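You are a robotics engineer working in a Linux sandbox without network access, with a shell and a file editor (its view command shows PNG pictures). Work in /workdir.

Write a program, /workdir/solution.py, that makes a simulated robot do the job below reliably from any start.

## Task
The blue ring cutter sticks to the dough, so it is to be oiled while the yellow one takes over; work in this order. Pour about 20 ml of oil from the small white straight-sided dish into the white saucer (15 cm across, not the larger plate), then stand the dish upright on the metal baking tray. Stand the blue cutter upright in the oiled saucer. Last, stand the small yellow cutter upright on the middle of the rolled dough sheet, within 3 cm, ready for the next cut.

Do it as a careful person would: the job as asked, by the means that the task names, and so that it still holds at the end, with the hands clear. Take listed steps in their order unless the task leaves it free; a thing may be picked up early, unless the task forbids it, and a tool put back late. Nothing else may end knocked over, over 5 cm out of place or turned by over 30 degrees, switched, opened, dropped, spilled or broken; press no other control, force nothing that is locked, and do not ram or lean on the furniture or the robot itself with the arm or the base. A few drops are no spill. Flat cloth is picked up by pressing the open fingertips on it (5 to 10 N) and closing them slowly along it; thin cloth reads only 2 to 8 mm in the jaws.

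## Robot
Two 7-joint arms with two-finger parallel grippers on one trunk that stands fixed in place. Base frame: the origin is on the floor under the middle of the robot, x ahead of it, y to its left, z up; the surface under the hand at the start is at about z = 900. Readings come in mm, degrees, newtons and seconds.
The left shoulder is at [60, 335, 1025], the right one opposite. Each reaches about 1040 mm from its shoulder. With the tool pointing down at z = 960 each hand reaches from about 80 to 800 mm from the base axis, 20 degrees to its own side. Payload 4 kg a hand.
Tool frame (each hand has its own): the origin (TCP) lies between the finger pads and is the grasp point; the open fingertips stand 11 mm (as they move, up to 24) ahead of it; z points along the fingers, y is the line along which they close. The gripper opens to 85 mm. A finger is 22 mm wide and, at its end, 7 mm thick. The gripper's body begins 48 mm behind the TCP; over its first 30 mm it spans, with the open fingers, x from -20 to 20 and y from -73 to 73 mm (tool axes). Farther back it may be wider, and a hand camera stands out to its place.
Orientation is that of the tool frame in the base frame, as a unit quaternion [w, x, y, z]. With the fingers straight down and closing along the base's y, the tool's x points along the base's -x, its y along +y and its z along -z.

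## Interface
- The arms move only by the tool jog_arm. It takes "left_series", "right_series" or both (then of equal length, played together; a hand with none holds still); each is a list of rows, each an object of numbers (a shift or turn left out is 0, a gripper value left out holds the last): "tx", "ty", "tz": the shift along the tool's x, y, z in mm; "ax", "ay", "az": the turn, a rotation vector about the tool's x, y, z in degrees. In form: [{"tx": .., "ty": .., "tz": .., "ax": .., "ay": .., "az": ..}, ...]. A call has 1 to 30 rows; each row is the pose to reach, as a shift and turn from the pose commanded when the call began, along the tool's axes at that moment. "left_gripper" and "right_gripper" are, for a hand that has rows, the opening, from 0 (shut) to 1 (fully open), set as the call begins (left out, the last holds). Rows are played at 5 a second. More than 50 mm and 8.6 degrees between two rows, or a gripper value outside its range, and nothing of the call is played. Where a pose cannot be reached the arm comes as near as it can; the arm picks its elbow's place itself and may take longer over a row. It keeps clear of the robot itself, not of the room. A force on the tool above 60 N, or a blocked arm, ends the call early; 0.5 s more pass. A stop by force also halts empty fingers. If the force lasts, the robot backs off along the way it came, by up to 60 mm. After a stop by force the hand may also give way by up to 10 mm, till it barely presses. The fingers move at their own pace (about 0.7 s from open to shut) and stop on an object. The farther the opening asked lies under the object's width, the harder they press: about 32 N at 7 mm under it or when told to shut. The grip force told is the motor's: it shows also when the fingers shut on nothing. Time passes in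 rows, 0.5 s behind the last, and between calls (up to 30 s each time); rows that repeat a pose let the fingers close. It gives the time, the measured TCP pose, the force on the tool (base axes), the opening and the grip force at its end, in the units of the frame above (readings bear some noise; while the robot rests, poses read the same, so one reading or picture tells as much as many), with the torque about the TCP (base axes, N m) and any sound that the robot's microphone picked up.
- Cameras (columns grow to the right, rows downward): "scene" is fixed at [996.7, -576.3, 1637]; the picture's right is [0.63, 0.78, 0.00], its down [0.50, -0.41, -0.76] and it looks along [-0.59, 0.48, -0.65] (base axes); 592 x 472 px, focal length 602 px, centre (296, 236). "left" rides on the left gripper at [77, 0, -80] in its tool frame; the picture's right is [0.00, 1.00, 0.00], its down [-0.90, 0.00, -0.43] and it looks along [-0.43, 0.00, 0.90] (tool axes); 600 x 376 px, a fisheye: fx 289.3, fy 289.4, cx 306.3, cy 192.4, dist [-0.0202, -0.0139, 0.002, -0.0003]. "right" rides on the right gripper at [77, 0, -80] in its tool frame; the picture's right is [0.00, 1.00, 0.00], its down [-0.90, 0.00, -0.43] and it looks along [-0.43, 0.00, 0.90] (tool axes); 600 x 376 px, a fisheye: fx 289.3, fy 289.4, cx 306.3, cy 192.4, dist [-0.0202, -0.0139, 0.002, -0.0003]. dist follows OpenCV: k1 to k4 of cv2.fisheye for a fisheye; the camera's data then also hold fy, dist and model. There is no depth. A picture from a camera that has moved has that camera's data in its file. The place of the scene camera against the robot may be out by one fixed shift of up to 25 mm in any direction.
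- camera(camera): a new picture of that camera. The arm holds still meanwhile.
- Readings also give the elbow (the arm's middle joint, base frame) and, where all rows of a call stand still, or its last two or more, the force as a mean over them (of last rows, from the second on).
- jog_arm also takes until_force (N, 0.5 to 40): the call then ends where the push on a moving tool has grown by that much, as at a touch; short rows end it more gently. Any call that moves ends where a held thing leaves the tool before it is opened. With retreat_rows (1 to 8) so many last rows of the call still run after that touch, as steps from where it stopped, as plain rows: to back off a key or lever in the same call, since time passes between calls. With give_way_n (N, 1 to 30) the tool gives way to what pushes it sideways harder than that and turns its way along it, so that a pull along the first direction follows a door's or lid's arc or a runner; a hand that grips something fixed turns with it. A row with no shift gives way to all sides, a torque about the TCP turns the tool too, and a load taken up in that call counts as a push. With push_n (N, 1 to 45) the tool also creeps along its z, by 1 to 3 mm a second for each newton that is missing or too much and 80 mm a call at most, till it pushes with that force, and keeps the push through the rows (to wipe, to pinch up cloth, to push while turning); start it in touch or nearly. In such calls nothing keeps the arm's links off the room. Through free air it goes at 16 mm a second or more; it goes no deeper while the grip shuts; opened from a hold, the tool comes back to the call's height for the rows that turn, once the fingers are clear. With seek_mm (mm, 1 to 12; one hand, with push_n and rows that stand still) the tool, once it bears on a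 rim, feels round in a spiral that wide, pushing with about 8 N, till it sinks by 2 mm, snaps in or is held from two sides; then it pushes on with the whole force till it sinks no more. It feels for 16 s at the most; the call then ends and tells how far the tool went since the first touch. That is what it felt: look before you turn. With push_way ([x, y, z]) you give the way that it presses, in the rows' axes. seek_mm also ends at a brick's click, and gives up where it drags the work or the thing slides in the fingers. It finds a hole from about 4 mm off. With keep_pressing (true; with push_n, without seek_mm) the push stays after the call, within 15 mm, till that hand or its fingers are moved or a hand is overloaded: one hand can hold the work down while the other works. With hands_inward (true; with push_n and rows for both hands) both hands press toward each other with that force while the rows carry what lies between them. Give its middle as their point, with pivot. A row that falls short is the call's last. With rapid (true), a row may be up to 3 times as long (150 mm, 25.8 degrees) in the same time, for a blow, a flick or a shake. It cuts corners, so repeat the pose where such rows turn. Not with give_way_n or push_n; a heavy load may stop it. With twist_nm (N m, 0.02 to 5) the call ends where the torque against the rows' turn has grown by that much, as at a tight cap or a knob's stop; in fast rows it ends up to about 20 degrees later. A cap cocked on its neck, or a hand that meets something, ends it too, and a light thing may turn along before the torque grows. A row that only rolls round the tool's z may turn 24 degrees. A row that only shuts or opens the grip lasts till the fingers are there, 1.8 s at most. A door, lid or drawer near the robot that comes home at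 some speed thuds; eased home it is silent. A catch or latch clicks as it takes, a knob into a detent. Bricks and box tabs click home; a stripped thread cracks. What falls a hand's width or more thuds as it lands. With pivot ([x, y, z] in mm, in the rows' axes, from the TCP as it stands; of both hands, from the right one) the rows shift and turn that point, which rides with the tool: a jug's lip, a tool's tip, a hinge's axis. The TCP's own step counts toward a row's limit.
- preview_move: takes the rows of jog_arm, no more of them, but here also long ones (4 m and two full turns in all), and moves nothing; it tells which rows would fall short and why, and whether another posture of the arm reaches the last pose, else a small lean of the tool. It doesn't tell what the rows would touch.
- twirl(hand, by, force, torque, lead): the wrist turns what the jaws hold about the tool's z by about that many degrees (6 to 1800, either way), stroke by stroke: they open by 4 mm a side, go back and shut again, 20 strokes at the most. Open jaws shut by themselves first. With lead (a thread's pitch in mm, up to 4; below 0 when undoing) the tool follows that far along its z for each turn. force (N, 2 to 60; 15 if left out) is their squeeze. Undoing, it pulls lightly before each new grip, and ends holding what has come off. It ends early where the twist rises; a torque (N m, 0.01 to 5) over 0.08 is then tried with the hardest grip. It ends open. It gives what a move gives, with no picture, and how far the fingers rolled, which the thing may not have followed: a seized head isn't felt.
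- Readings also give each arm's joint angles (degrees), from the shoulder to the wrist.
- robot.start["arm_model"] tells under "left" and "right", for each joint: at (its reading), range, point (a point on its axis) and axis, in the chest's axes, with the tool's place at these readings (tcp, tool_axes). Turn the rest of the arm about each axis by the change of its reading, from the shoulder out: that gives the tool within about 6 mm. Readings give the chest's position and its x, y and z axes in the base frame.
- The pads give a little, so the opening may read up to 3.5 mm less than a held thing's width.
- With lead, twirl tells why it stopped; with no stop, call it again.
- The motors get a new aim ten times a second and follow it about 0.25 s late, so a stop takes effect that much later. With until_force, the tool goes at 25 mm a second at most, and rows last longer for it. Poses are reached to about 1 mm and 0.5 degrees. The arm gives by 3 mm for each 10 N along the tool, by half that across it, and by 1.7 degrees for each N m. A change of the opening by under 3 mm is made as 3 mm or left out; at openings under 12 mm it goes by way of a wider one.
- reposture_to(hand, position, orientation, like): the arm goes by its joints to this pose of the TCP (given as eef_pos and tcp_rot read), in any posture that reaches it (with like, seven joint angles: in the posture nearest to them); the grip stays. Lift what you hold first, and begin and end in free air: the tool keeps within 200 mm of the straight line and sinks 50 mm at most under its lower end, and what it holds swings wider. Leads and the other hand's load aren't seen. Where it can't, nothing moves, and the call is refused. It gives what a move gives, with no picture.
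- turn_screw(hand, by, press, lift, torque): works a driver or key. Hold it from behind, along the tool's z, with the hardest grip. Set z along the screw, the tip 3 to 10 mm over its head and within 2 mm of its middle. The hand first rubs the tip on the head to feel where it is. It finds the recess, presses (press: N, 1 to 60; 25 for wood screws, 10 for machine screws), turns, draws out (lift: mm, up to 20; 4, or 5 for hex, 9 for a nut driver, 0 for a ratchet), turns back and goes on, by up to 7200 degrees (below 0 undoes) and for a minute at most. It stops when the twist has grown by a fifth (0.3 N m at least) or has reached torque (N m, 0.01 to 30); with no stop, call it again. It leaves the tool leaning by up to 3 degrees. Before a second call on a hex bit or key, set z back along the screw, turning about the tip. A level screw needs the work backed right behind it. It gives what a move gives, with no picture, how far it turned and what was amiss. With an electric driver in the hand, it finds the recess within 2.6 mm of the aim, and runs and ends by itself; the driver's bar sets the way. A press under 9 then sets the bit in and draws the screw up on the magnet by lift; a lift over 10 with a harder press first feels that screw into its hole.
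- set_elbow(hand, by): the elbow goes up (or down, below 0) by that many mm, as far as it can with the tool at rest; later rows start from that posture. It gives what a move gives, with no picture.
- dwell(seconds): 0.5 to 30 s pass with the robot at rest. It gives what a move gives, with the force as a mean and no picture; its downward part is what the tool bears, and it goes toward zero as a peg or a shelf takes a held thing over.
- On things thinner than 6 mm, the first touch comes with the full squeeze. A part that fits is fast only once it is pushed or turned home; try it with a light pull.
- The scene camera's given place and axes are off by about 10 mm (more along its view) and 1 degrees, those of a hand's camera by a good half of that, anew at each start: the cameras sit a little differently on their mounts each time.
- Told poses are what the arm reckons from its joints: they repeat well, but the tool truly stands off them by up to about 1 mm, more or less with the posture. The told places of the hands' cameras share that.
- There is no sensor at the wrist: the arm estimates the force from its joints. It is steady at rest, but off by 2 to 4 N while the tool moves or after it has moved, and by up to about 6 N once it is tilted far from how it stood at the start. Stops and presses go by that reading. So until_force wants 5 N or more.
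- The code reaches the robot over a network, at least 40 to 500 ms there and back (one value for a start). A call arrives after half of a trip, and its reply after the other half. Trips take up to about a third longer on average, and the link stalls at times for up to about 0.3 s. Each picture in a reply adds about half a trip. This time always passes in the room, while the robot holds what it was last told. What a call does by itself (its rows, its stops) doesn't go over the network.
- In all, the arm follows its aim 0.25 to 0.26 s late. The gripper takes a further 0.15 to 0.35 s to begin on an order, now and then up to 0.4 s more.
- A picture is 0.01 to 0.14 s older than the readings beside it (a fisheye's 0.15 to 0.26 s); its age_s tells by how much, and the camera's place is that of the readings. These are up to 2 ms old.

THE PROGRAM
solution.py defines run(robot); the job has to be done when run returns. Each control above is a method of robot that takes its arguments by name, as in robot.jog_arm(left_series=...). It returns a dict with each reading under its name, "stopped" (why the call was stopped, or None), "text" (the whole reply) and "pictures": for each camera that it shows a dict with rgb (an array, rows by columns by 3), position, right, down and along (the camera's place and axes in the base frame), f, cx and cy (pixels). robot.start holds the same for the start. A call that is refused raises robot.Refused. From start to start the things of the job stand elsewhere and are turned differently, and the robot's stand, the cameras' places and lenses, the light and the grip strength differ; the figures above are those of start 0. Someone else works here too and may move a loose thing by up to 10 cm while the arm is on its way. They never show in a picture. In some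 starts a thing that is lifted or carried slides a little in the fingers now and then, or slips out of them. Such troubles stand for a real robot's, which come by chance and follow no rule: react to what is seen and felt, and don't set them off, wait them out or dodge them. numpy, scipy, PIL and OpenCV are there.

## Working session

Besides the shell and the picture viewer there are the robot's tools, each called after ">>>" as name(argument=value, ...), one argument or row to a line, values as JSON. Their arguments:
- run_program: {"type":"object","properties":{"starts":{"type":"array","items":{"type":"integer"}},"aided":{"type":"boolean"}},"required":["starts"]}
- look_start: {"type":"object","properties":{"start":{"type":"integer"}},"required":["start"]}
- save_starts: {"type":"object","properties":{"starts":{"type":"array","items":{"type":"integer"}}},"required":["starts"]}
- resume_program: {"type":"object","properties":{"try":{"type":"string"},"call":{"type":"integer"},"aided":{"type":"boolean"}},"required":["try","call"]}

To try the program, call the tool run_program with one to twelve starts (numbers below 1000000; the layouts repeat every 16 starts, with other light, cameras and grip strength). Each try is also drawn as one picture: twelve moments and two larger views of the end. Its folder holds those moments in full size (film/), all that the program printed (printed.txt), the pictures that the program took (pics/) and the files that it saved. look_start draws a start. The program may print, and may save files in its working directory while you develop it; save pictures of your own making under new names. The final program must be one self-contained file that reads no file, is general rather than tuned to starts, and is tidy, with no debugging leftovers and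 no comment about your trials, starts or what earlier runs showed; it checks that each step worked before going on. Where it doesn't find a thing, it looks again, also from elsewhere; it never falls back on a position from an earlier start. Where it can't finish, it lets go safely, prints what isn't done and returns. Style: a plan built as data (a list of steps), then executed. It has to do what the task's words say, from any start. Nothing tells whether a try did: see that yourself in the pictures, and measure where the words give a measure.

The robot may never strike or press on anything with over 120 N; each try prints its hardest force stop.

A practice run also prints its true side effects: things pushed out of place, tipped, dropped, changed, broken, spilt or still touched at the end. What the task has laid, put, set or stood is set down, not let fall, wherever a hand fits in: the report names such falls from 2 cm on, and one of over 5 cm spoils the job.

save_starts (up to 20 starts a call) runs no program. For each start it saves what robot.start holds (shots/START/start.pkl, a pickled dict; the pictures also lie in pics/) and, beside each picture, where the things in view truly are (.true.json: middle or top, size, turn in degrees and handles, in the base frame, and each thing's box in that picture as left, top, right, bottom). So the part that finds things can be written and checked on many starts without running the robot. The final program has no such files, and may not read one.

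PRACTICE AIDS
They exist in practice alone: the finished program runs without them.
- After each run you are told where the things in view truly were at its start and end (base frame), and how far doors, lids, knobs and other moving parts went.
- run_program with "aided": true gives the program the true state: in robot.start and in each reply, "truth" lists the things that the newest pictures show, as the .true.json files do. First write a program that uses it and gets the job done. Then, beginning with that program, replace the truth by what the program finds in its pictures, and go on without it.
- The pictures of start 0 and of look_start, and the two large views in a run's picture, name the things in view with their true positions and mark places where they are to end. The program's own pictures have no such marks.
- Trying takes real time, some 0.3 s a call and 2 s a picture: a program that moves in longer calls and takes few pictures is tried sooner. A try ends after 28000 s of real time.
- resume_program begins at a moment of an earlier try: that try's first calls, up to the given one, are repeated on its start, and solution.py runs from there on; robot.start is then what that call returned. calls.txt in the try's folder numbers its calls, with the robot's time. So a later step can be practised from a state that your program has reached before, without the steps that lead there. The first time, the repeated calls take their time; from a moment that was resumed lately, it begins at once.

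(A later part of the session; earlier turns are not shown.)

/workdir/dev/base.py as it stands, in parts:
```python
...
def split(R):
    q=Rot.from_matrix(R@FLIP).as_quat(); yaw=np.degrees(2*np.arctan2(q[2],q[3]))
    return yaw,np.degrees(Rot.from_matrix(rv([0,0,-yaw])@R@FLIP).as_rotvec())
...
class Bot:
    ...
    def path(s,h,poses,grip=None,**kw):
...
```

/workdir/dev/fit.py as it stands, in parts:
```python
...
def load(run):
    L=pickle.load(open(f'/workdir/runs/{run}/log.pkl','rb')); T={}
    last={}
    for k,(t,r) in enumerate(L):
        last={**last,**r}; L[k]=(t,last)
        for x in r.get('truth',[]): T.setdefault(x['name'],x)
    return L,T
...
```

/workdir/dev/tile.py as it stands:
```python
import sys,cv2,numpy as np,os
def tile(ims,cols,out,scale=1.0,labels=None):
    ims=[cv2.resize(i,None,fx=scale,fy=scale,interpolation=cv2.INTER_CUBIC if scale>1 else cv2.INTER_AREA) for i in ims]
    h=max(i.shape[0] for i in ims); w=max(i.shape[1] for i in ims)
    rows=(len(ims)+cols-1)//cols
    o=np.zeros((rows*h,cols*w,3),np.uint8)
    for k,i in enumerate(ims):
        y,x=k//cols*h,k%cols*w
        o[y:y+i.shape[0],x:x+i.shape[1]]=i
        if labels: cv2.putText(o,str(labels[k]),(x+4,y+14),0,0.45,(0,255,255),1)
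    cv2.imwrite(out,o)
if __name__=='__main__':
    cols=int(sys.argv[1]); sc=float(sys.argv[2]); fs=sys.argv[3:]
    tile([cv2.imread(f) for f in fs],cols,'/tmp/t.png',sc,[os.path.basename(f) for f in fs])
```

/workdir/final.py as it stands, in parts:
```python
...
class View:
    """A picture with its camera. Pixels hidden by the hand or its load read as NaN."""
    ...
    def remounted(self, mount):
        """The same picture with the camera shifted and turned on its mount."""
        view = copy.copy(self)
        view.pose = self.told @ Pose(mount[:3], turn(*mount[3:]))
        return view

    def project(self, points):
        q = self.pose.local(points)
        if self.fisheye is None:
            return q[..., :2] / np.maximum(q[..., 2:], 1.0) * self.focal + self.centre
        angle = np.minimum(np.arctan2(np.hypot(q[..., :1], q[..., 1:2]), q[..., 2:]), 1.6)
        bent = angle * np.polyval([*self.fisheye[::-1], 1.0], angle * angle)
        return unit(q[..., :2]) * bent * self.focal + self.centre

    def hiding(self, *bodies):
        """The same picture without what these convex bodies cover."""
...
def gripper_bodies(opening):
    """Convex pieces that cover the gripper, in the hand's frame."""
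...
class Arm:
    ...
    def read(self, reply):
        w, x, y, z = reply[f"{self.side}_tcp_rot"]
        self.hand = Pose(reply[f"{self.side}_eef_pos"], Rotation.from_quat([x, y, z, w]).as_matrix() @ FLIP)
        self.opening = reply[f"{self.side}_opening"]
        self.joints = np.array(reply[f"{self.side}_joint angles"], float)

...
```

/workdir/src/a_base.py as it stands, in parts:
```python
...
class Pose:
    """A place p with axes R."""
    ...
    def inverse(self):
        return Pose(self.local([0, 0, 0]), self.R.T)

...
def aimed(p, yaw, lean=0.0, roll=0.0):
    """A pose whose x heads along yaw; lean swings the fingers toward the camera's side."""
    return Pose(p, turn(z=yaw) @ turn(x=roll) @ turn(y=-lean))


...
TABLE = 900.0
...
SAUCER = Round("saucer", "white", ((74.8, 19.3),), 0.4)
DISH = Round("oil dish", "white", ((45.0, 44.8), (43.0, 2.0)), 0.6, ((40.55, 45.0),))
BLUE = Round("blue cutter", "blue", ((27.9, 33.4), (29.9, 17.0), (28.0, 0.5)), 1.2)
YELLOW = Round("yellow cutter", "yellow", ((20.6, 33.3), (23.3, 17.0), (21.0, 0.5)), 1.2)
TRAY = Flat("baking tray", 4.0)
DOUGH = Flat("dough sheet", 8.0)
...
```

```bash
cd /workdir; head -70 runs/011_start0/debug.txt; tail -1 runs/011_start0/debug.txt; echo; head -16 runs/011_start3/debug.txt
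cat > dev/lib.py <<'E'
import pickle,sys,glob,os
sys.path.insert(0,'/workdir/dev')
from tile import tile
exec(''.join(open(f'/workdir/src/{n}.py').read() for n in ('a_base','b_vision','c_arm','d_job')))
NAMES={SAUCER:'saucer',DISH:'oil dish',BLUE:'round dough cutter',YELLOW:'small dough cutter',TRAY:'baking tray',DOUGH:'dough sheet'}
BY={t.name:t for t in NAMES}
def log(run):
    L=pickle.load(open(f'/workdir/runs/{run}/log.pkl','rb'))
    for e in L: e['pic']['rgb']=cv2.imdecode(e['pic']['rgb'],1)
    return {e['n']:e for e in L}
def view(e,mount=None,hide=True):
    v=View(e['pic']); a=e['arm']
    if a is None: return v
    m=a['mount'] if mount is None else mount
    if m is not None: v=v.remounted(m)
    return v.hiding(*map(Pose(*a['hand']).place,gripper_bodies(a['opening']))) if hide else v
def held(e): return Pose(*e['arm']['hand'])@Pose(*e['arm']['grip']).inverse()
def tpose(e,t):
    x=e['truth'][NAMES[t]]
    return Pose([*x['centre'][:2],x['foot_top_z'][0]]) if isinstance(t,Round) else aimed([*x['centre'][:2],TABLE],x.get('yaw',0))
def draw(e,v=None):
    im=e['pic']['rgb'][...,::-1].copy(); v=v or view(e); m=~np.isfinite(v.rgb[...,0])
    cv2.drawContours(im,cv2.findContours(m.astype(np.uint8),cv2.RETR_LIST,cv2.CHAIN_APPROX_NONE)[0],-1,(255,0,255),1); return im
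def dots(im,v,pts,c=(0,255,0)):
    for q in v.project(np.reshape(pts,(-1,3))): cv2.circle(im,tuple(np.clip(q,-9999,9999).round().astype(int).tolist()),0,c,-1)
    return im
if __name__=='__main__':
    run,cols,sc=sys.argv[1],int(sys.argv[2]),float(sys.argv[3]); L=log(run); ns=[]
    for a in sys.argv[4:]: ns+=list(range(int(a.split('-')[0]),int(a.split('-')[-1])+1))
    tile([draw(L[n]) for n in ns],cols,'/tmp/t.png',sc,[f"{n} {' '.join(L[n]['stack'][-4:])}" for n in ns])
E
python3 dev/lib.py 011_start0 3 1 2 3 5 9-12 14 28-31
```

```text
  10.4 p1 choose oil dish left lean -0 yaw-b -10
  18.5 p2 find saucer hand [459. -93. 903.] sup 1.00 seen 1.00 err [-0.2 -1.3  3.4] tilt 0.0/0
  34.5 p6 calib sup 1.00 [-1.86  0.4   3.5  -0.27  0.43 -0.21] err [-1.5 -0.1 -0. ] tilt 0.0/0
  40.5 p9 choose oil dish left lean -0 yaw-b -10
  48.7 p10 find oil dish hand [384.  60. 901.] sup 0.98 seen 0.81 err [-1.4 -0.3  0.3] tilt 0.7/0
  54.5 p11 find oil dish hand [384.  59. 900.] sup 0.97 seen 0.60 err [-1.4 -0.7 -0.1] tilt 0.5/0
  57.6 p11 fingers 0 -> 6.5 z 944.0 q [  8.  27. -34.  96.  12.  62.   4.]
  57.6 p12 inhand oil dish sup 1.00 seen 0.53 d [ 1.  -0.9  0.3] [-0.1  0.5] err [-1.3 -0.6 -0. ] tilt 0.5/0
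  60.8 p13 inhand oil dish sup 1.00 seen 0.53 d [-0.2 -0.2  0.1] [ 0.1 -0. ] err [-1.7 -0.6 -0.3] tilt 0.3/1
  64.5 p13 carried to [498. -72. 940.] yaw-b -21 ease 30 q [ 26.  49. -32.  48.  20.  88.  15.]
  64.5 p14 inhand oil dish sup 0.92 seen 0.53 d [ 0.5  0.5 -0.2] [-0.2 -0.1] err [-1.4 -0.5 -0.2] tilt 0.3/1
  64.5 p14 find saucer hand [458. -92. 900.] sup 1.00 seen 0.48 err [-0.9 -0.3  0.1] tilt 0.5/0
  69.4 p15 inhand oil dish sup 0.76 seen 0.53 d [-0.2 -0.5  0.6] [0.  0.1] err [-1.2 -0.7  0.2] tilt 17.9/18
  69.4 p15    gauge tilt 17.9 28.9 kept 117.8
  73.0 p16 inhand oil dish sup 0.84 seen 0.54 d [ 0.6 -0.2 -0.3] [ 0.  -0.1] err [-2.  -0.8  0.2] tilt 22.1/22
  73.0 p16    gauge tilt 22.1 29.3 kept 102.7
  76.6 p17 inhand oil dish sup 0.84 seen 0.53 d [-0.7  0.3  0.8] [-0.   0.1] err [-2.  -0.8  0.4] tilt 25.7/26
  76.6 p17    gauge tilt 25.7 28.4 kept 89.2
  80.2 p18 inhand oil dish sup 0.82 seen 0.53 d [ 0.1  0.1 -0.4] [0.1 0. ] err [-2.  -0.6 -0.6] tilt 30.3/31
  80.2 p18    gauge tilt 30.3 26.8 kept 71.7
  83.8 p19 inhand oil dish sup 0.86 seen 0.53 d [0.4 0.  0.3] [-0.1 -0.1] err [-1.4 -1.3 -0.7] tilt 33.8/34
  83.8 p19    gauge tilt 33.8 28.7 kept 60.4
  87.5 p20 inhand oil dish sup 0.86 seen 0.53 d [-0.2  0.3  0. ] [0.1 0.2] err [-1.1 -1.1 -0.6] tilt 38.2/38
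  87.5 p20    gauge tilt 38.2 27.9 kept 48.4
  91.1 p21 inhand oil dish sup 0.87 seen 0.53 d [-0.1  0.2  0.3] [ 0.1 -0. ] err [-1.7 -0.8  0.1] tilt 42.1/42
  91.1 p21    gauge tilt 42.1 28.1 kept 40.1
  99.9 p22 inhand oil dish sup 0.89 seen 0.53 d [-0.2 -0.2 -0.6] [-0.1 -0.1] err [-1.5 -1.1 -0.4] tilt 60.1/60
  99.9 p22    gauge tilt 60.1 15.0 kept 15.0
 105.5 p23 inhand oil dish sup 0.89 seen 0.53 d [0.1 0.3 1. ] [-0.1  0.2] err [-2.3 -1.1 -0.2] tilt 65.3/65
 105.5 p23    gauge tilt 65.3 9.8 kept 10.5
 110.5 p24 inhand oil dish sup 0.90 seen 0.52 d [0.1 0.2 0.2] [ 0.  -0.1] err [-1.9 -1.1 -0.7] tilt 68.0/68
 110.5 p24    gauge tilt 68.0 7.3 kept 8.5
 114.7 p25 inhand oil dish sup 0.94 seen 0.53 d [ 0.  -0.4 -0.7] [-0.1 -0.1] err [-2.2 -1.  -0. ] tilt 56.3/57
 114.7 p25    gauge tilt 56.3 7.5 kept 18.8
 118.7 p26 inhand oil dish sup 0.92 seen 0.53 d [ 0.1 -0.6  0. ] [-0.1  0. ] err [-2.4 -0.5 -0.1] tilt 48.3/49
 118.7 p26    gauge tilt 48.3 7.6 kept 29.2
 122.8 p27 inhand oil dish sup 0.89 seen 0.53 d [ 0.1  0.5 -0.4] [ 0.1 -0. ] err [-1.5 -0.5 -0.6] tilt 40.2/40
 122.8 p27    gauge tilt 40.2 6.5 kept 44.0
 128.2 p28 inhand oil dish sup 0.93 seen 0.53 d [ 0.1 -0.3 -0.7] [0.2 0.1] err [-0.8 -0.3  0.2] tilt 0.2/1
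 128.2 p28    gauge tilt 0.2 None kept 170.6
 128.2 p28 PRINT 20.9 ml of 28.4 ml poured
 134.5 p28 carried to [445. 320. 940.] yaw-b -60 ease 41 q [-27.  25. -35.  92.  13.  71.  51.]
 134.5 p29 inhand oil dish sup 0.84 seen 0.53 d [-0.5  0.3  0.3] [0.3 0.3] err [-1.3 -0.3  0.5] tilt 0.8/0
 134.5 p29 find baking tray hand NONE
 137.5 p30 carried to [445. 320. 940.] yaw-b -60 ease 41 q [-28.  25. -36.  92.  12.  71.  52.]
 137.5 p31 inhand oil dish sup 0.84 seen 0.53 d [ 0.4  0.2 -0.1] [0.1 0.1] err [-1.4 -0.3  0.6] tilt 0.1/1
 137.5 p31 find baking tray hand NONE
 140.4 p32 carried to [445. 320. 940.] yaw-b -60 ease 41 q [-28.  25. -36.  92.  12.  71.  52.]
 140.4 p33 inhand oil dish sup 0.84 seen 0.53 d [-0.1 -0.2  0.1] [-0.1  0. ] err [-1.6 -0.9  0.9] tilt 0.3/1
 140.4 p33 find baking tray hand NONE
 143.4 p34 carried to [445. 320. 940.] yaw-b -60 ease 41 q [-28.  25. -36.  92.  12.  71.  52.]
 143.4 p35 inhand oil dish sup 0.84 seen 0.53 d [-0.3 -0.  -0.1] [ 0.  -0.1] err [-1.1 -0.1  0.5] tilt 0.2/1
 143.4 p35 find baking tray hand NONE
 143.4 p36 PRINT the baking tray cannot be seen under the oil dish
 151.0 p36 carried to [384.  60. 940.] yaw-b -10 ease 40 q [  5.  24. -37.  93.  11.  67.   6.]
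 153.6 p37 inhand oil dish sup 1.00 seen 0.53 d [ 0.8  0.1 -0.8] [-0.1 -1.1] err [-1.3 -0.2 -0. ] tilt 1.0/2
 158.7 p37    stop: stopped in row 12 (left hand): the force on the tool changed by as much as was asked; the commanded pose now l [[1.7, -0.6, -1.7]]
 161.1 p37 fingers 27 -> 26.8 z 944.7 q [  7.  28. -35.  96.  14.  63.   4.]
 163.5 p38 choose oil dish left lean -0 yaw-b -10
 166.6 p39 find oil dish hand [385.  60. 901.] sup 0.98 seen 0.84 err [-0.8  0.2  0.3] tilt 0.8/0
 172.6 p40 find oil dish hand [385.  60. 900.] sup 0.99 seen 0.59 err [-0.9 -0.2  0.2] tilt 0.5/0
 175.1 p40 fingers 0 -> 6.5 z 943.4 q [  8.  28. -35.  96.  13.  62.   4.]
 175.1 p41 inhand oil dish sup 1.00 seen 0.53 d [ 0.8 -0.1  0.5] [-0.   0.6] err [-1.4 -0.4  0.2] tilt 0.6/0
 178.2 p42 inhand oil dish sup 0.99 seen 0.53 d [ 0.   0.1 -0.2] [ 0. -0.] err [-1.4 -0.7  0. ] tilt 0.1/1
 183.0 p42 carried to [445. 320. 940.] yaw-b -50 ease 40 q [-27.  23. -32.  93.  10.  69.  45.]
 183.0 p43 inhand oil dish sup 0.82 seen 0.53 d [0.1 0.  0.3] [0.2 0.1] err [-1.7 -0.3  0.1] tilt 0.5/1
 183.0 p43 find baking tray hand NONE
 185.9 p44 carried to [445. 320. 940.] yaw-b -50 ease 40 q [-28.  24. -32.  93.  10.  69.  45.]
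 185.9 p45 inhand oil dish sup 0.83 seen 0.53 d [-0.3  0.2  0.1] [0.  0.1] err [-1.5 -0.2  0.7] tilt 0.2/1
 185.9 p45 find baking tray hand NONE
 361.9 p93 real 973 s

  15.1 p1 choose oil dish right lean -0 yaw-b 30
  21.0 p2 find saucer hand [ 432. -459.  905.] sup 1.00 seen 1.00 err [-1.7  5.2  4.6] tilt 0.0/0
  39.3 p6 calib sup 0.98 [ 5.32 -1.68  3.99 -1.21 -0.44 -0.17] err [-2.  -0.3 -0. ] tilt 0.0/0
  46.0 p9 choose oil dish right lean -0 yaw-b 30
  55.6 p10 find oil dish hand [ 588. -108.  900.] sup 0.98 seen 0.86 err [-1.1 -0.7 -0.3] tilt 0.8/0
  62.4 p11 find oil dish hand [ 589. -107.  900.] sup 0.98 seen 0.61 err [-0.3 -0.2 -0.6] tilt 0.8/0
  65.7 p11 fingers 0 -> 5.9 z 944.0 q [35. 37. 13. 74. -5. 68. 29.]
  65.7 p12 inhand oil dish sup 0.99 seen 0.53 d [ 1.8  0.3 -0.1] [-0.2  0.9] err [-0.2 -0.  -0.5] tilt 1.0/0
  69.3 p13 inhand oil dish sup 0.99 seen 0.53 d [-0.1 -0.2 -0.1] [-0.  -0.1] err [-1.   0.1 -0.4] tilt 0.1/1
  75.6 p13 carried to [ 457. -427.  940.] yaw-b -20 ease 39 q [ 21.  21.  38.  96. -10.  67. -15.]
  75.6 p14 inhand oil dish sup 0.72 seen 0.54 d [ 1.2 -0.9  0.4] [-0.1  0.1] err [ 0.1 -0.9 -0.5] tilt 0.2/1
  75.6 p14 find saucer hand [ 433. -464.  900.] sup 1.00 seen 0.48 err [-0.8 -0.4  0.2] tilt 0.5/0
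  81.3 p15 inhand oil dish sup 0.74 seen 0.54 d [ 0.2  0.  -0.1] [-0.1 -0.1] err [ 0.1 -0.8  0. ] tilt 17.7/18
  81.3 p15    gauge tilt 17.7 26.6 kept 118.4
  85.6 p16 inhand oil dish sup 0.73 seen 0.54 d [-0.1 -0.6 -0.1] [-0.1 -0.1] err [ 0.2 -0.7 -0.5] tilt 22.2/23
  85.6 p16    gauge tilt 22.2 26.5 kept 102.3
```

View /tmp/t.png

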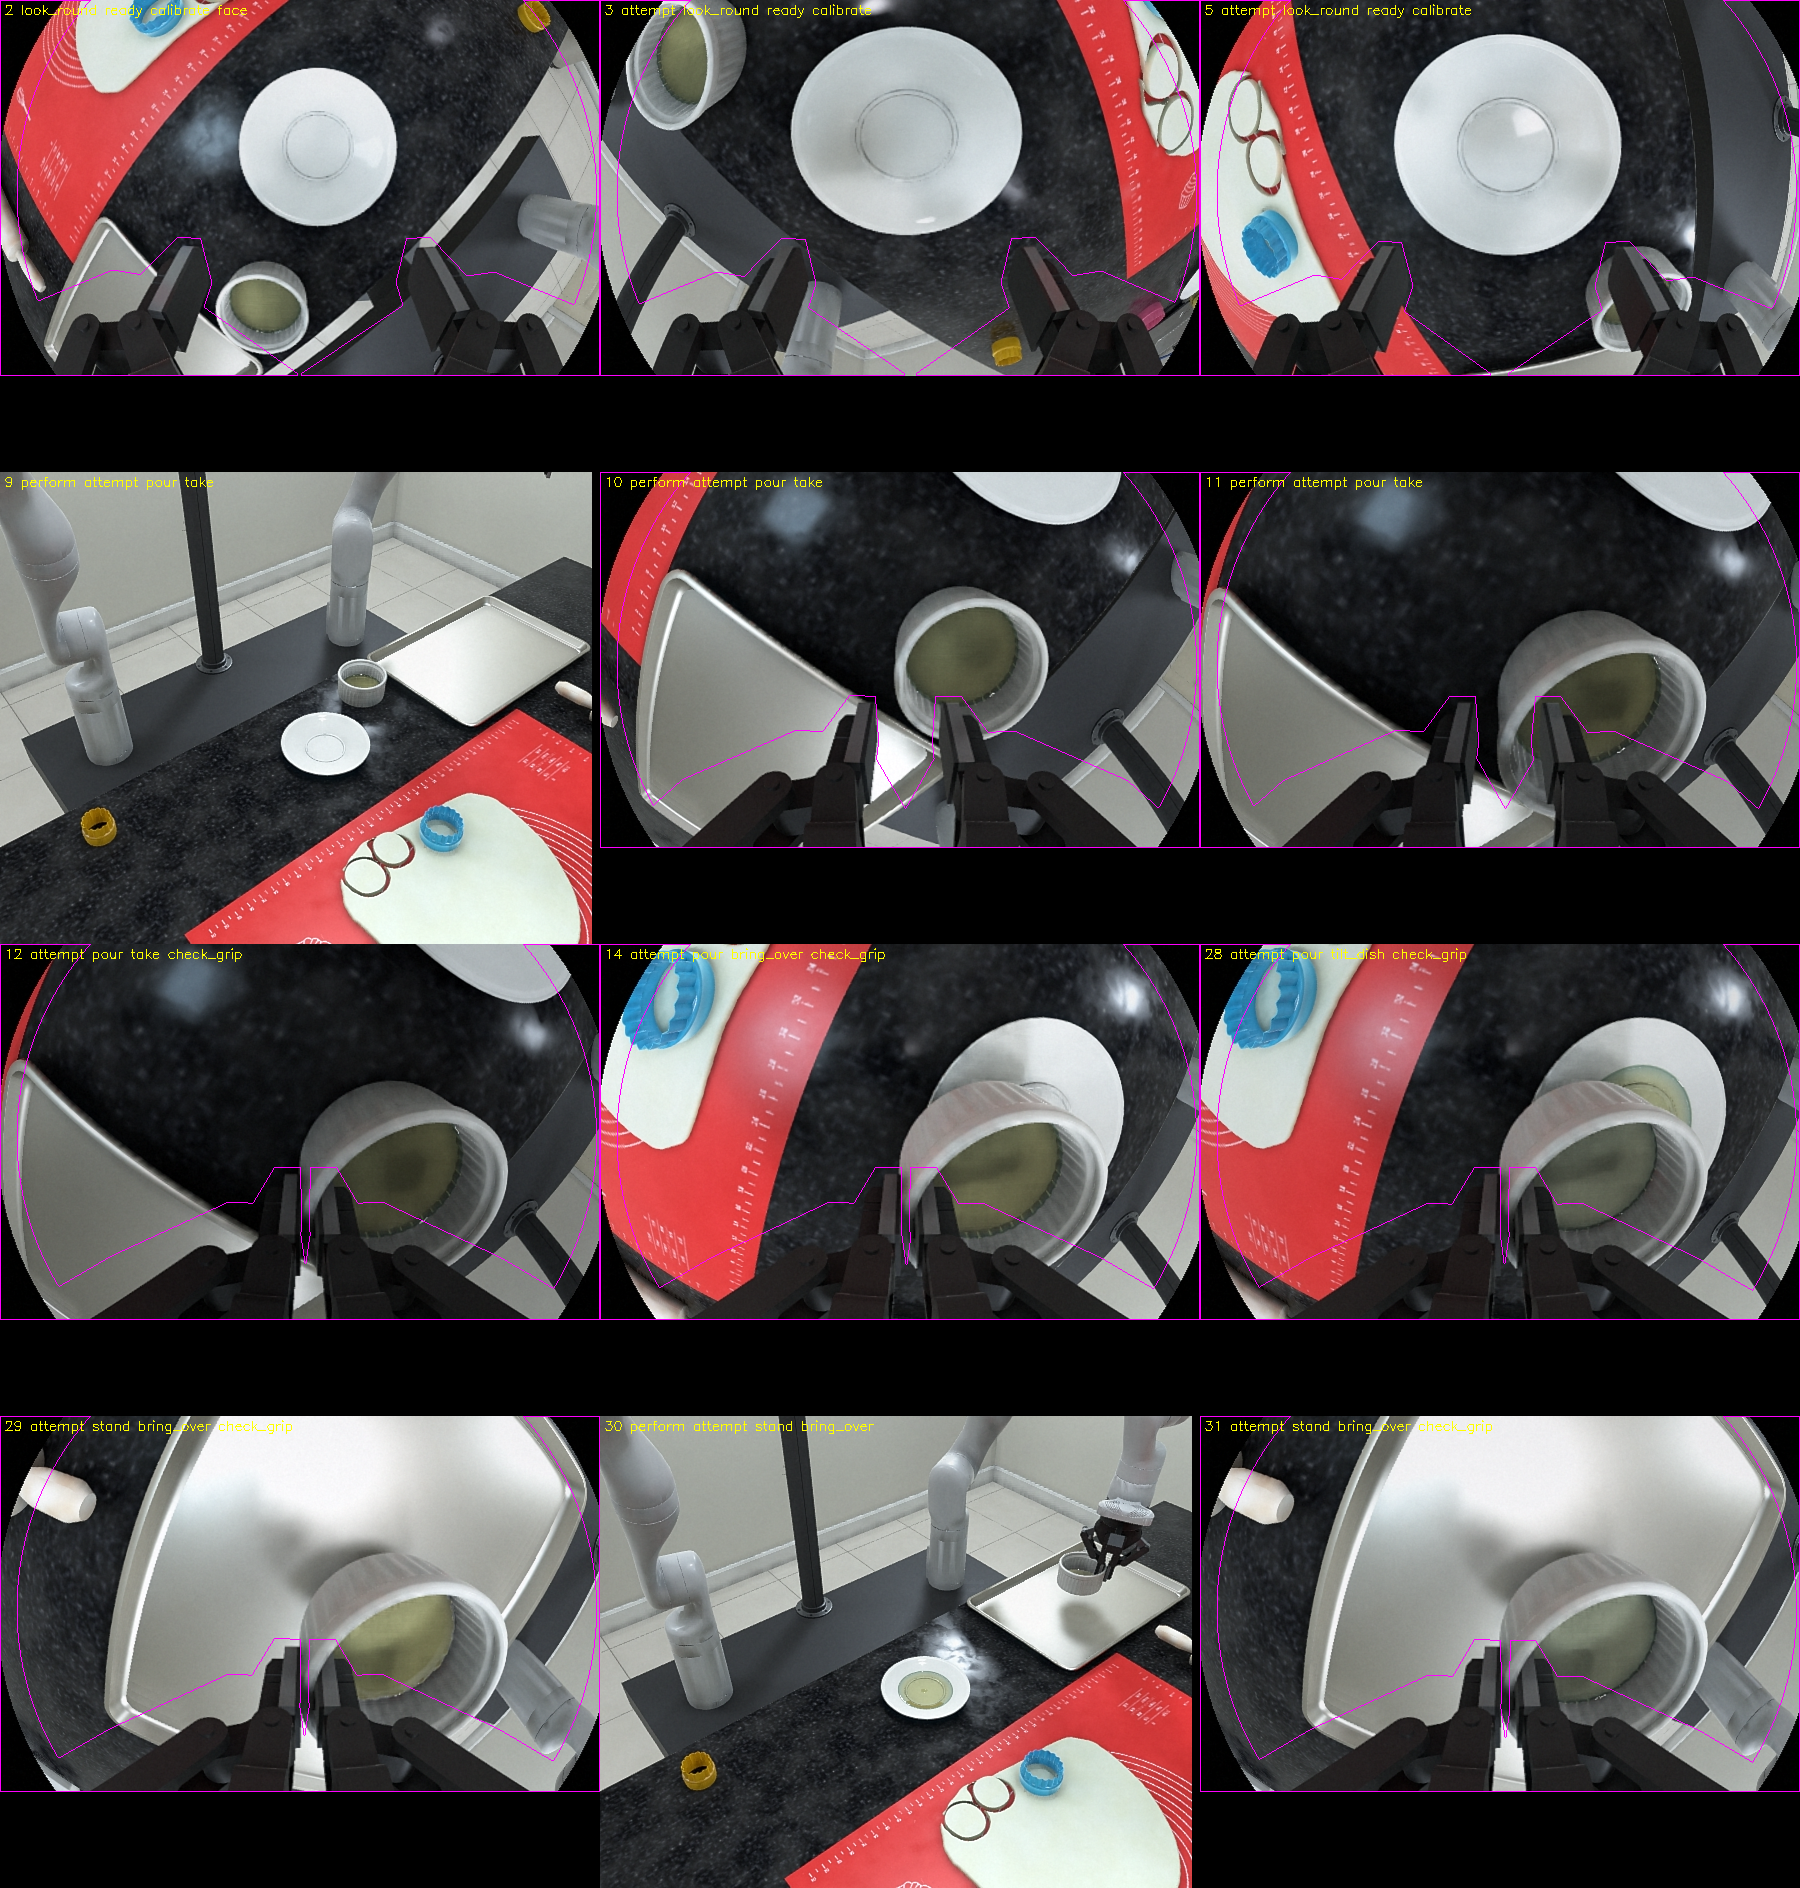

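```bash
cd /workdir; ls; wc -l src/*; cat mk.sh; cat src/a_base.py
```

```text
__pycache__
dev
final.py
mk.sh
mont.py
pics
runs
shots
solution.py
src
start0
summ.py
  137 src/a_base.py
  288 src/b_vision.py
  179 src/c_arm.py
  483 src/d_job.py
 1087 total
#!/bin/bash
cd /workdir; cat src/a_base.py src/b_vision.py src/c_arm.py src/d_job.py > final.py; cat final.py "$@" > solution.py; python3 -m py_compile solution.py && wc -l final.py
"""Oil a saucer from a dish, then stand the dish and two dough cutters in their places.

Lengths are in mm, angles in degrees, volumes in ml, and places in the robot's base frame.
A hand's frame is its tool frame with y and z reversed, so that z is up when the fingers
point down; its x is the camera's side. A thing's frame lies in the middle of its foot.
"""
import copy
import itertools
from dataclasses import dataclass

import cv2
import numpy as np
from scipy.ndimage import gaussian_filter1d, map_coordinates, maximum_filter
from scipy.optimize import brentq
from scipy.spatial.transform import Rotation


class Trouble(Exception):
    """An action did not work out; it may be tried again."""


# ------------------------------------------------------------------------------ geometry

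UP = np.array([0.0, 0.0, 1.0])
FLIP = np.diag([1.0, -1.0, -1.0])


def turn(x=0.0, y=0.0, z=0.0):
    """The matrix of a rotation vector."""
    return Rotation.from_rotvec(np.radians([x, y, z])).as_matrix()


def turn_vector(matrix):
    return np.degrees(Rotation.from_matrix(matrix).as_rotvec())


def wrap(angle):
    return (angle + 180) % 360 - 180


def unit(vectors):
    return vectors / np.maximum(np.linalg.norm(vectors, axis=-1, keepdims=True), 1e-9)


def apart(a, b):
    """The distance of two places, seen from above."""
    return float(np.hypot(a[0] - b[0], a[1] - b[1]))


def circles(rings, count):
    """Points round the z axis on each (radius, height) ring."""
    a = np.arange(count) * 2 * np.pi / count
    return np.array([np.c_[r * np.cos(a), r * np.sin(a), np.full(count, z)] for r, z in rings])


class Pose:
    """A place p with axes R."""

    def __init__(self, p=(0, 0, 0), R=np.eye(3)):
        self.p, self.R = np.array(p, float), R

    def __matmul__(self, other):
        return Pose(self.place(other.p), self.R @ other.R)

    def place(self, points):
        return np.asarray(points, float) @ self.R.T + self.p

    def local(self, points):
        return (np.asarray(points, float) - self.p) @ self.R

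    def inverse(self):
        return Pose(self.local([0, 0, 0]), self.R.T)

    def at_height(self, z):
        return Pose([*self.p[:2], z], self.R)

    def gap_to(self, other):
        """The distance and the angle to another pose."""
        return np.linalg.norm(other.p - self.p), np.linalg.norm(turn_vector(self.R.T @ other.R))

    @property
    def tilt(self):
        return float(np.degrees(np.arccos(np.clip(self.R[2, 2], -1, 1))))

    @property
    def yaw(self):
        R = self.R
        return float(np.degrees(np.arctan2(R[1, 0] - R[0, 1], R[0, 0] + R[1, 1])))


def aimed(p, yaw, lean=0.0, roll=0.0):
    """A pose whose x heads along yaw; lean swings the fingers toward the camera's side."""
    return Pose(p, turn(z=yaw) @ turn(x=roll) @ turn(y=-lean))


# -------------------------------------------------------------------------------- things

TABLE = 900.0
WORKSPACE = np.array([400.0, -50.0, TABLE]), 700.0      # middle and radius of the area searched


@dataclass(frozen=True)
class Round:
    """A round thing, told by (radius, height) rings."""
    name: str
    colour: str
    outline: tuple
    roughness: float        # how far the real outline strays from the rings
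    mouth: tuple = ()       # inner edge of the rim

    @property
    def radius(self):
        return max(r for r, _ in self.outline)

    @property
    def height(self):
        return max(z for _, z in self.outline)


@dataclass(frozen=True)
class Flat:
    """A flat thing that others are stood on."""
    name: str
    top: float              # height of the face that bears them


SAUCER = Round("saucer", "white", ((74.8, 19.3),), 0.4)
DISH = Round("oil dish", "white", ((45.0, 44.8), (43.0, 2.0)), 0.6, ((40.55, 45.0),))
BLUE = Round("blue cutter", "blue", ((27.9, 33.4), (29.9, 17.0), (28.0, 0.5)), 1.2)
YELLOW = Round("yellow cutter", "yellow", ((20.6, 33.3), (23.3, 17.0), (21.0, 0.5)), 1.2)
TRAY = Flat("baking tray", 4.0)
DOUGH = Flat("dough sheet", 8.0)

SAUCER_FLOOR = 6.5
TRAY_HALF, TRAY_RIM = np.array([195.0, 135.0]), 18.0
DISH_FLOOR, DISH_BORE = 7.4, 38.1               # the dish's hollow: its floor's height, its radius
DISH_LIP = np.array([0.0, -45.0, 46.0])
```

```bash
cd /workdir; cat src/b_vision.py
```

```text
# -------------------------------------------------------------------------------- vision

RING_POINTS = 96
OIL_SCALE = 1.0
OIL_BULGE = 1.5


class View:
    """A picture with its camera. Pixels hidden by the hand or its load read as NaN."""

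    def __init__(self, picture):
        self.rgb = np.array(picture["rgb"], np.float32)
        axes = np.array([picture["right"], picture["down"], picture["along"]], float).T
        self.told = self.pose = Pose(picture["position"], Rotation.from_matrix(axes).as_matrix())
        self.focal = np.array([picture["f"], picture.get("fy", picture["f"])], float)
        self.centre = np.array([picture["cx"], picture["cy"]], float)
        self.fisheye = picture["dist"] if picture.get("model") == "fisheye" else None
        if self.fisheye is not None:
            rows, columns = np.indices(self.rgb.shape[:2])
            off_axis = np.hypot(columns - self.centre[0], rows - self.centre[1]) / self.focal[0]
            self.rgb[off_axis > 1.0] = np.nan

    def remounted(self, mount):
        """The same picture with the camera shifted and turned on its mount."""
        view = copy.copy(self)
        view.pose = self.told @ Pose(mount[:3], turn(*mount[3:]))
        return view

    def project(self, points):
        q = self.pose.local(points)
        if self.fisheye is None:
            return q[..., :2] / np.maximum(q[..., 2:], 1.0) * self.focal + self.centre
        angle = np.minimum(np.arctan2(np.hypot(q[..., :1], q[..., 1:2]), q[..., 2:]), 1.6)
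        bent = angle * np.polyval([*self.fisheye[::-1], 1.0], angle * angle)
        return unit(q[..., :2]) * bent * self.focal + self.centre

    def hiding(self, *bodies):
        """The same picture without what these convex bodies cover."""
        cover = np.zeros(self.rgb.shape[:2], np.uint8)
        for points in bodies:
            pixels = self.project(np.reshape(points, (-1, 3))).round().astype(np.int32)
            cv2.fillConvexPoly(cover, cv2.convexHull(pixels), 1)
        view = copy.copy(self)
        view.rgb = self.rgb.copy()
        view.rgb[cv2.dilate(cover, np.ones((5, 5), np.uint8)) > 0] = np.nan
        return view

    def tint(self, colour):
        """How strongly each pixel shows a colour."""
        r, g, b = np.moveaxis(self.rgb, 2, 0)
        if colour == "blue":
            return np.maximum(np.minimum(g, b) - r, 0)
        if colour == "yellow":
            return np.maximum(np.minimum(r, g) - b, 0)
        return np.minimum(np.minimum(r, g), b)

    def sample(self, image, points):
        """The image's values where a grid of points shows."""
        pixels = np.clip(self.project(points), -9, 9999).astype(np.float32)
        return cv2.remap(image, pixels[..., 0], pixels[..., 1], cv2.INTER_LINEAR,
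                         borderMode=cv2.BORDER_CONSTANT, borderValue=(np.nan,) * 4)


def level_grid(middle, half, z, step):
    """Points on a level square, rows along x and columns along y."""
    ticks = np.arange(-(half // step), half // step + 1) * step
    x, y = np.meshgrid(middle[0] + ticks, middle[1] + ticks, indexing="ij")
    return np.dstack([x, y, np.full_like(x, z, float)])


def slopes(view, image, grid):
    """Toward where the image grows on a grid, as vectors of nearly unit length at edges."""
    plan = cv2.GaussianBlur(view.sample(image, grid), (5, 5), 0.9)
    slope = np.nan_to_num(np.dstack(np.gradient(plan)))
    return slope / (np.linalg.norm(slope, axis=2, keepdims=True) + 4.0)


def pattern_match(field, points, weights, step):
    """For each cell of a field, the weighted mean of the field at points laid round that cell."""
    cells = np.round(points[:, :2] / step).astype(int)
    size = np.abs(cells).max()
    kernel = np.zeros((2 * size + 1, 2 * size + 1, field.shape[2]), np.float32)
    np.add.at(kernel, tuple((cells + size).T), weights / len(points))
    return sum(cv2.filter2D(field[..., k], -1, kernel[..., k], borderType=cv2.BORDER_CONSTANT)
               for k in range(field.shape[2]))


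def trace(view, image, rings, pose, window, falling):
    """Look for edges across the silhouette of some rings, up to window mm off.

    falling is 1 where the image falls outward and -1 where it falls inward. Gives the
    rings' points, the edges' pixels, the normals and the edges' strengths (0 for none).
    """
    points = circles(rings, RING_POINTS)
    pixels = view.project(pose.place(points))
    tangents = np.roll(pixels, -1, 1) - np.roll(pixels, 1, 1)
    normals = unit(tangents[..., ::-1] * [1, -1])
    outward = ((pixels - pixels.mean(1, keepdims=True)) * normals).sum((1, 2), keepdims=True)
    points, pixels = points.reshape(-1, 3), pixels.reshape(-1, 2)
    normals = (normals * np.sign(outward)).reshape(-1, 2)
    outermost = (pixels @ normals.T).max(0) - (pixels * normals).sum(1) < 0.05
    points, pixels, normals = points[outermost], pixels[outermost], normals[outermost] * falling

    reach = max(2.5, window * pixels_per_mm(view, pose))
    offsets = np.arange(-reach, reach + 0.01, 0.25)
    across = pixels[:, None] + offsets[:, None] * normals[:, None]
    values = map_coordinates(image, [across[..., 1], across[..., 0]], order=1, cval=np.nan)
    seen = np.isfinite(values).all(1)
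    fall = -4 * gaussian_filter1d(values[seen], 3, axis=1, order=1, mode="nearest")
    best = (fall * (1 - 0.5 * (offsets / reach) ** 2)).argmax(1)
    strength = fall[np.arange(len(best)), best] * (best > 1) * (best < len(offsets) - 2)
    edges = pixels[seen] + offsets[best, None] * normals[seen]
    return points[seen], edges, normals[seen], np.maximum(strength, 0)


def pixels_per_mm(view, pose):
    return view.focal[0] / np.linalg.norm(pose.place([0, 0, 25]) - view.pose.p)


@dataclass
class Fit:
    pose: Pose
    support: float          # share of the visible outline that has an edge on it
    seen: float = 1.0       # share of the outline that is visible
    mount: np.ndarray = None


def fit(views, thing, guess, spread, windows=(5, 3, 2), mount_spread=(0,) * 6):
    """Move a thing, and the camera on its mount, till the thing's outline lies on edges.

    spread tells how far the guess may be off: along its x, y and z, and about its x and y.
    """
    scale = np.array([*spread, *mount_spread], float)
    free = np.flatnonzero(scale)
    images = [view.tint(thing.colour) for view in views]
    middle = Pose([0, 0, 0.6 * thing.height])
    parts = [(rings, falling) for rings, falling in ((thing.outline, 1), (thing.mouth, -1)) if rings]

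    def state(x):
        pose = guess @ middle @ Pose(x[:3], turn(*x[3:5])) @ middle.inverse()
        return pose, [view.remounted(x[5:]) for view in views] if scale[5:].any() else views

    def misses(x, traces):
        pose, cameras = state(x)
        return np.concatenate([((cameras[k].project(pose.place(points)) - edges) * normals).sum(1)
                               for k, points, edges, normals, _ in traces])

    x = np.zeros(11)
    for window in windows:
        pose, cameras = state(x)
        traces = [(k, *trace(cameras[k], images[k], rings, pose, window, falling))
                  for k in range(len(views)) for rings, falling in parts]
        strength = np.concatenate([t[4] for t in traces])
        slack = 0.4 + pixels_per_mm(cameras[0], pose) * max(thing.roughness, window / 5)
        for _ in range(4):
            miss = misses(x, traces)
            weight = np.clip(strength / 12, 0, 1) ** 2 / (1 + (miss / slack) ** 2) ** 2 / slack ** 2
            rates = np.array([misses(x + 1e-4 * scale * (np.arange(11) == k), traces) - miss
                              for k in free]) / 1e-4
            x[free] -= scale[free] * np.linalg.solve((rates * weight) @ rates.T + np.eye(len(free)),
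                                                     (rates * weight) @ miss + x[free] / scale[free])
    hits = (np.abs(misses(x, traces)) < 1.3 * slack) & (strength > 4)
    whole = RING_POINTS * len(parts) * len(views)
    return Fit(state(x)[0], hits.sum() / max(len(hits), 0.4 * whole), len(hits) / whole, x[5:])


def has_colour(view, thing, pose):
    """Whether a cutter's wall shows the cutter's hue."""
    if thing.colour == "white":
        return True
    rgb = view.sample(view.rgb, pose.place(circles([(thing.radius - 3, z) for z in (10, 17, 24)], 36)))
    hue, saturation, _ = cv2.cvtColor(np.nan_to_num(rgb), cv2.COLOR_RGB2HSV)[np.isfinite(rgb[..., 0])].T
    low, high, vivid = {"blue": (180, 215, 0.3), "yellow": (28, 60, 0.5)}[thing.colour]
    return len(hue) > 20 and ((hue > low) & (hue < high) & (saturation > vivid)).mean() > 0.6


def find_round(view, thing, near, reach, z, spread):
    """The best fit of a thing that stands at height z within reach of a place, or None."""
    step = 2.0
    image = view.tint(thing.colour)
    match = 0
    parts = [(thing.outline[0], 1), (thing.outline[-1], 1)] + [(ring, -1) for ring in thing.mouth]
    for (radius, height), falling in parts:
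        grid = level_grid(near, reach + thing.radius, z + height, step)
        ring = circles([(radius, 0)], 180)[0]
        match += pattern_match(slopes(view, image, grid), ring, -falling * unit(ring)[:, :2], step)
    peaks = (match == maximum_filter(match, 9)) & (np.linalg.norm(grid[..., :2] - near[:2], axis=2) < reach)
    spots = grid[peaks][np.argsort(-match[peaks])[:6]]
    fits = [fit([view], thing, Pose([*spot[:2], z]), spread, (thing.radius / 8, 4, 2.5, 2)) for spot in spots]
    fits = [f for f in fits if f.support > 0.6 and has_colour(view, thing, f.pose)]
    return max(fits, key=lambda f: f.support * (1 + f.seen), default=None)


def find_tray(view, near, reach):
    """The tray, x along its length: a rectangle of edges round a plain grey floor. Or None."""
    step = 5.0
    grid = level_grid(near, reach + 240, TABLE + TRAY_RIM, step)
    white = cv2.GaussianBlur(view.tint("white"), (3, 3), 0)
    slope = slopes(view, 60 * np.log(white + 25), grid)
    rgb = view.sample(view.rgb, grid)
    grey = (rgb.min(2) > 50) & (rgb.min(2) > 0.65 * rgb.max(2))
    plain = np.where(grey, 1 - 2 * np.linalg.norm(slope, axis=2), -1) * np.isfinite(rgb[..., 0])

    rim, inward = [], []
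    for axis, side in itertools.product((0, 1), (-1, 1)):
        normal, along = np.eye(3)[axis] * side, np.eye(3)[1 - axis]
        run = np.arange(20 - TRAY_HALF[1 - axis], TRAY_HALF[1 - axis] - 20, 2.0)
        rim += [normal * TRAY_HALF[axis] + along * s for s in run]
        inward += [-normal] * len(run)
    floor = level_grid((0, 0), TRAY_HALF[0], 0, step).reshape(-1, 3)
    floor = floor[(np.abs(floor[:, :2]) < TRAY_HALF - 30).all(1)]

    distance = np.linalg.norm(grid[..., :2] - near[:2], axis=2)
    penalty = np.where(distance < reach, 0.03 * distance / reach, 9.0)
    best = Fit(None, -1.0)
    for yaw in range(0, 180, 3):
        R = turn(z=yaw)
        match = (0.6 * pattern_match(slope, rim @ R.T, (inward @ R.T)[:, :2], step)
                 + 0.4 * pattern_match(plain[..., None].astype(np.float32), floor @ R.T, 1, step))
        cell = np.unravel_index((match - penalty).argmax(), match.shape)
        if match[cell] > best.support:
            best = Fit(Pose([*grid[cell][:2], TABLE], R), float(match[cell]))
    return best if best.support > 0.3 else None


def find_dough(view, near, reach):
    """The middle of the pale sheet on the red mat, or None."""
    step = 2.0
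    grid = level_grid(near, reach + 200, TABLE + DOUGH.top, step)
    rgb = view.sample(view.rgb, grid)
    r, g, b = np.moveaxis(np.nan_to_num(rgb), 2, 0)
    red = (r > 70) & (g < 0.72 * r) & (b < 0.8 * r)
    pale = (g > 90) & (g > 0.85 * r) & (b > 0.62 * g) & (r > 0.7 * g)

    def disc(size):
        return cv2.getStructuringElement(cv2.MORPH_ELLIPSE, (size, size))

    mask = cv2.morphologyEx(pale.astype(np.uint8), cv2.MORPH_OPEN, disc(5))
    mask = cv2.morphologyEx(mask, cv2.MORPH_CLOSE, disc(7))
    fits = []
    for contour in cv2.findContours(mask, cv2.RETR_EXTERNAL, cv2.CHAIN_APPROX_SIMPLE)[0]:
        if not 15000 < cv2.contourArea(contour) * step ** 2 < 90000:
            continue
        hull = cv2.convexHull(contour)
        sheet = cv2.fillConvexPoly(np.zeros_like(mask), hull, 1)
        border = cv2.dilate(sheet, disc(13)) > cv2.dilate(sheet, disc(5))
        fits.append(Fit(Pose([*grid[sheet > 0].mean(0)[:2], TABLE]), float(red[border].mean())))
    return max((f for f in fits if f.support > 0.3), key=lambda f: f.support, default=None)


def oil_volume(level, tilt):
    """The oil in the tilted dish whose surface lies that high over the middle of its foot."""
    z = np.linspace(DISH_FLOOR, DISH.height, 300)
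    sin, cos = np.sin(np.radians(max(tilt, 0.1))), np.cos(np.radians(tilt))
    chord = np.clip((level - z * cos) / sin / DISH_BORE, -1, 1)
    areas = DISH_BORE ** 2 * (np.arccos(-chord) + chord * np.sqrt(1 - chord ** 2))
    return OIL_SCALE * areas.mean() * (z[-1] - z[0]) / 1000


def oil_kept(tilt):
    """The most oil that stays in the dish at this tilt."""
    a = np.radians(tilt)
    return oil_volume(DISH.height * np.cos(a) - DISH.mouth[0][0] * np.sin(a) + OIL_BULGE, tilt)


def gauge_oil(view, dish):
    """The oil in the held dish, from the height at which its floor turns yellow. Or None."""
    floor = level_grid((0, 0), DISH_BORE, DISH_FLOOR, 0.5).reshape(-1, 3)
    floor = floor[np.hypot(floor[:, 0], floor[:, 1]) < DISH_BORE - 2]
    eye = dish.local(view.pose.p)
    at_mouth = floor + (eye - floor) * (DISH.height - DISH_FLOOR) / (eye[2] - DISH_FLOOR)
    points = dish.place(floor[np.hypot(at_mouth[:, 0], at_mouth[:, 1]) < DISH_BORE])
    r, g, b = view.sample(view.rgb, points[None])[0].T + 3
    yellow, heights = np.log((r + g) / 2 / b), points[:, 2] - dish.p[2]
    yellow, heights = yellow[np.isfinite(yellow)], heights[np.isfinite(yellow)]
    bands = np.round(heights / 0.3).astype(int)
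    levels = np.array([k for k in np.unique(bands) if (bands == k).sum() >= 8])
    profile = np.array([np.median(yellow[bands == k]) for k in levels])
    if len(profile) < 20:
        return None
    limit = np.percentile(profile, 5) + 0.14
    dry = np.flatnonzero((profile < limit) & (levels > levels[profile.argmax()]))
    if not len(dry) or profile.max() < limit + 0.1:
        return None
    k = dry[0]
    return oil_volume(0.3 * np.interp(limit, profile[[k, k - 1]], levels[[k, k - 1]]), dish.tilt)
```

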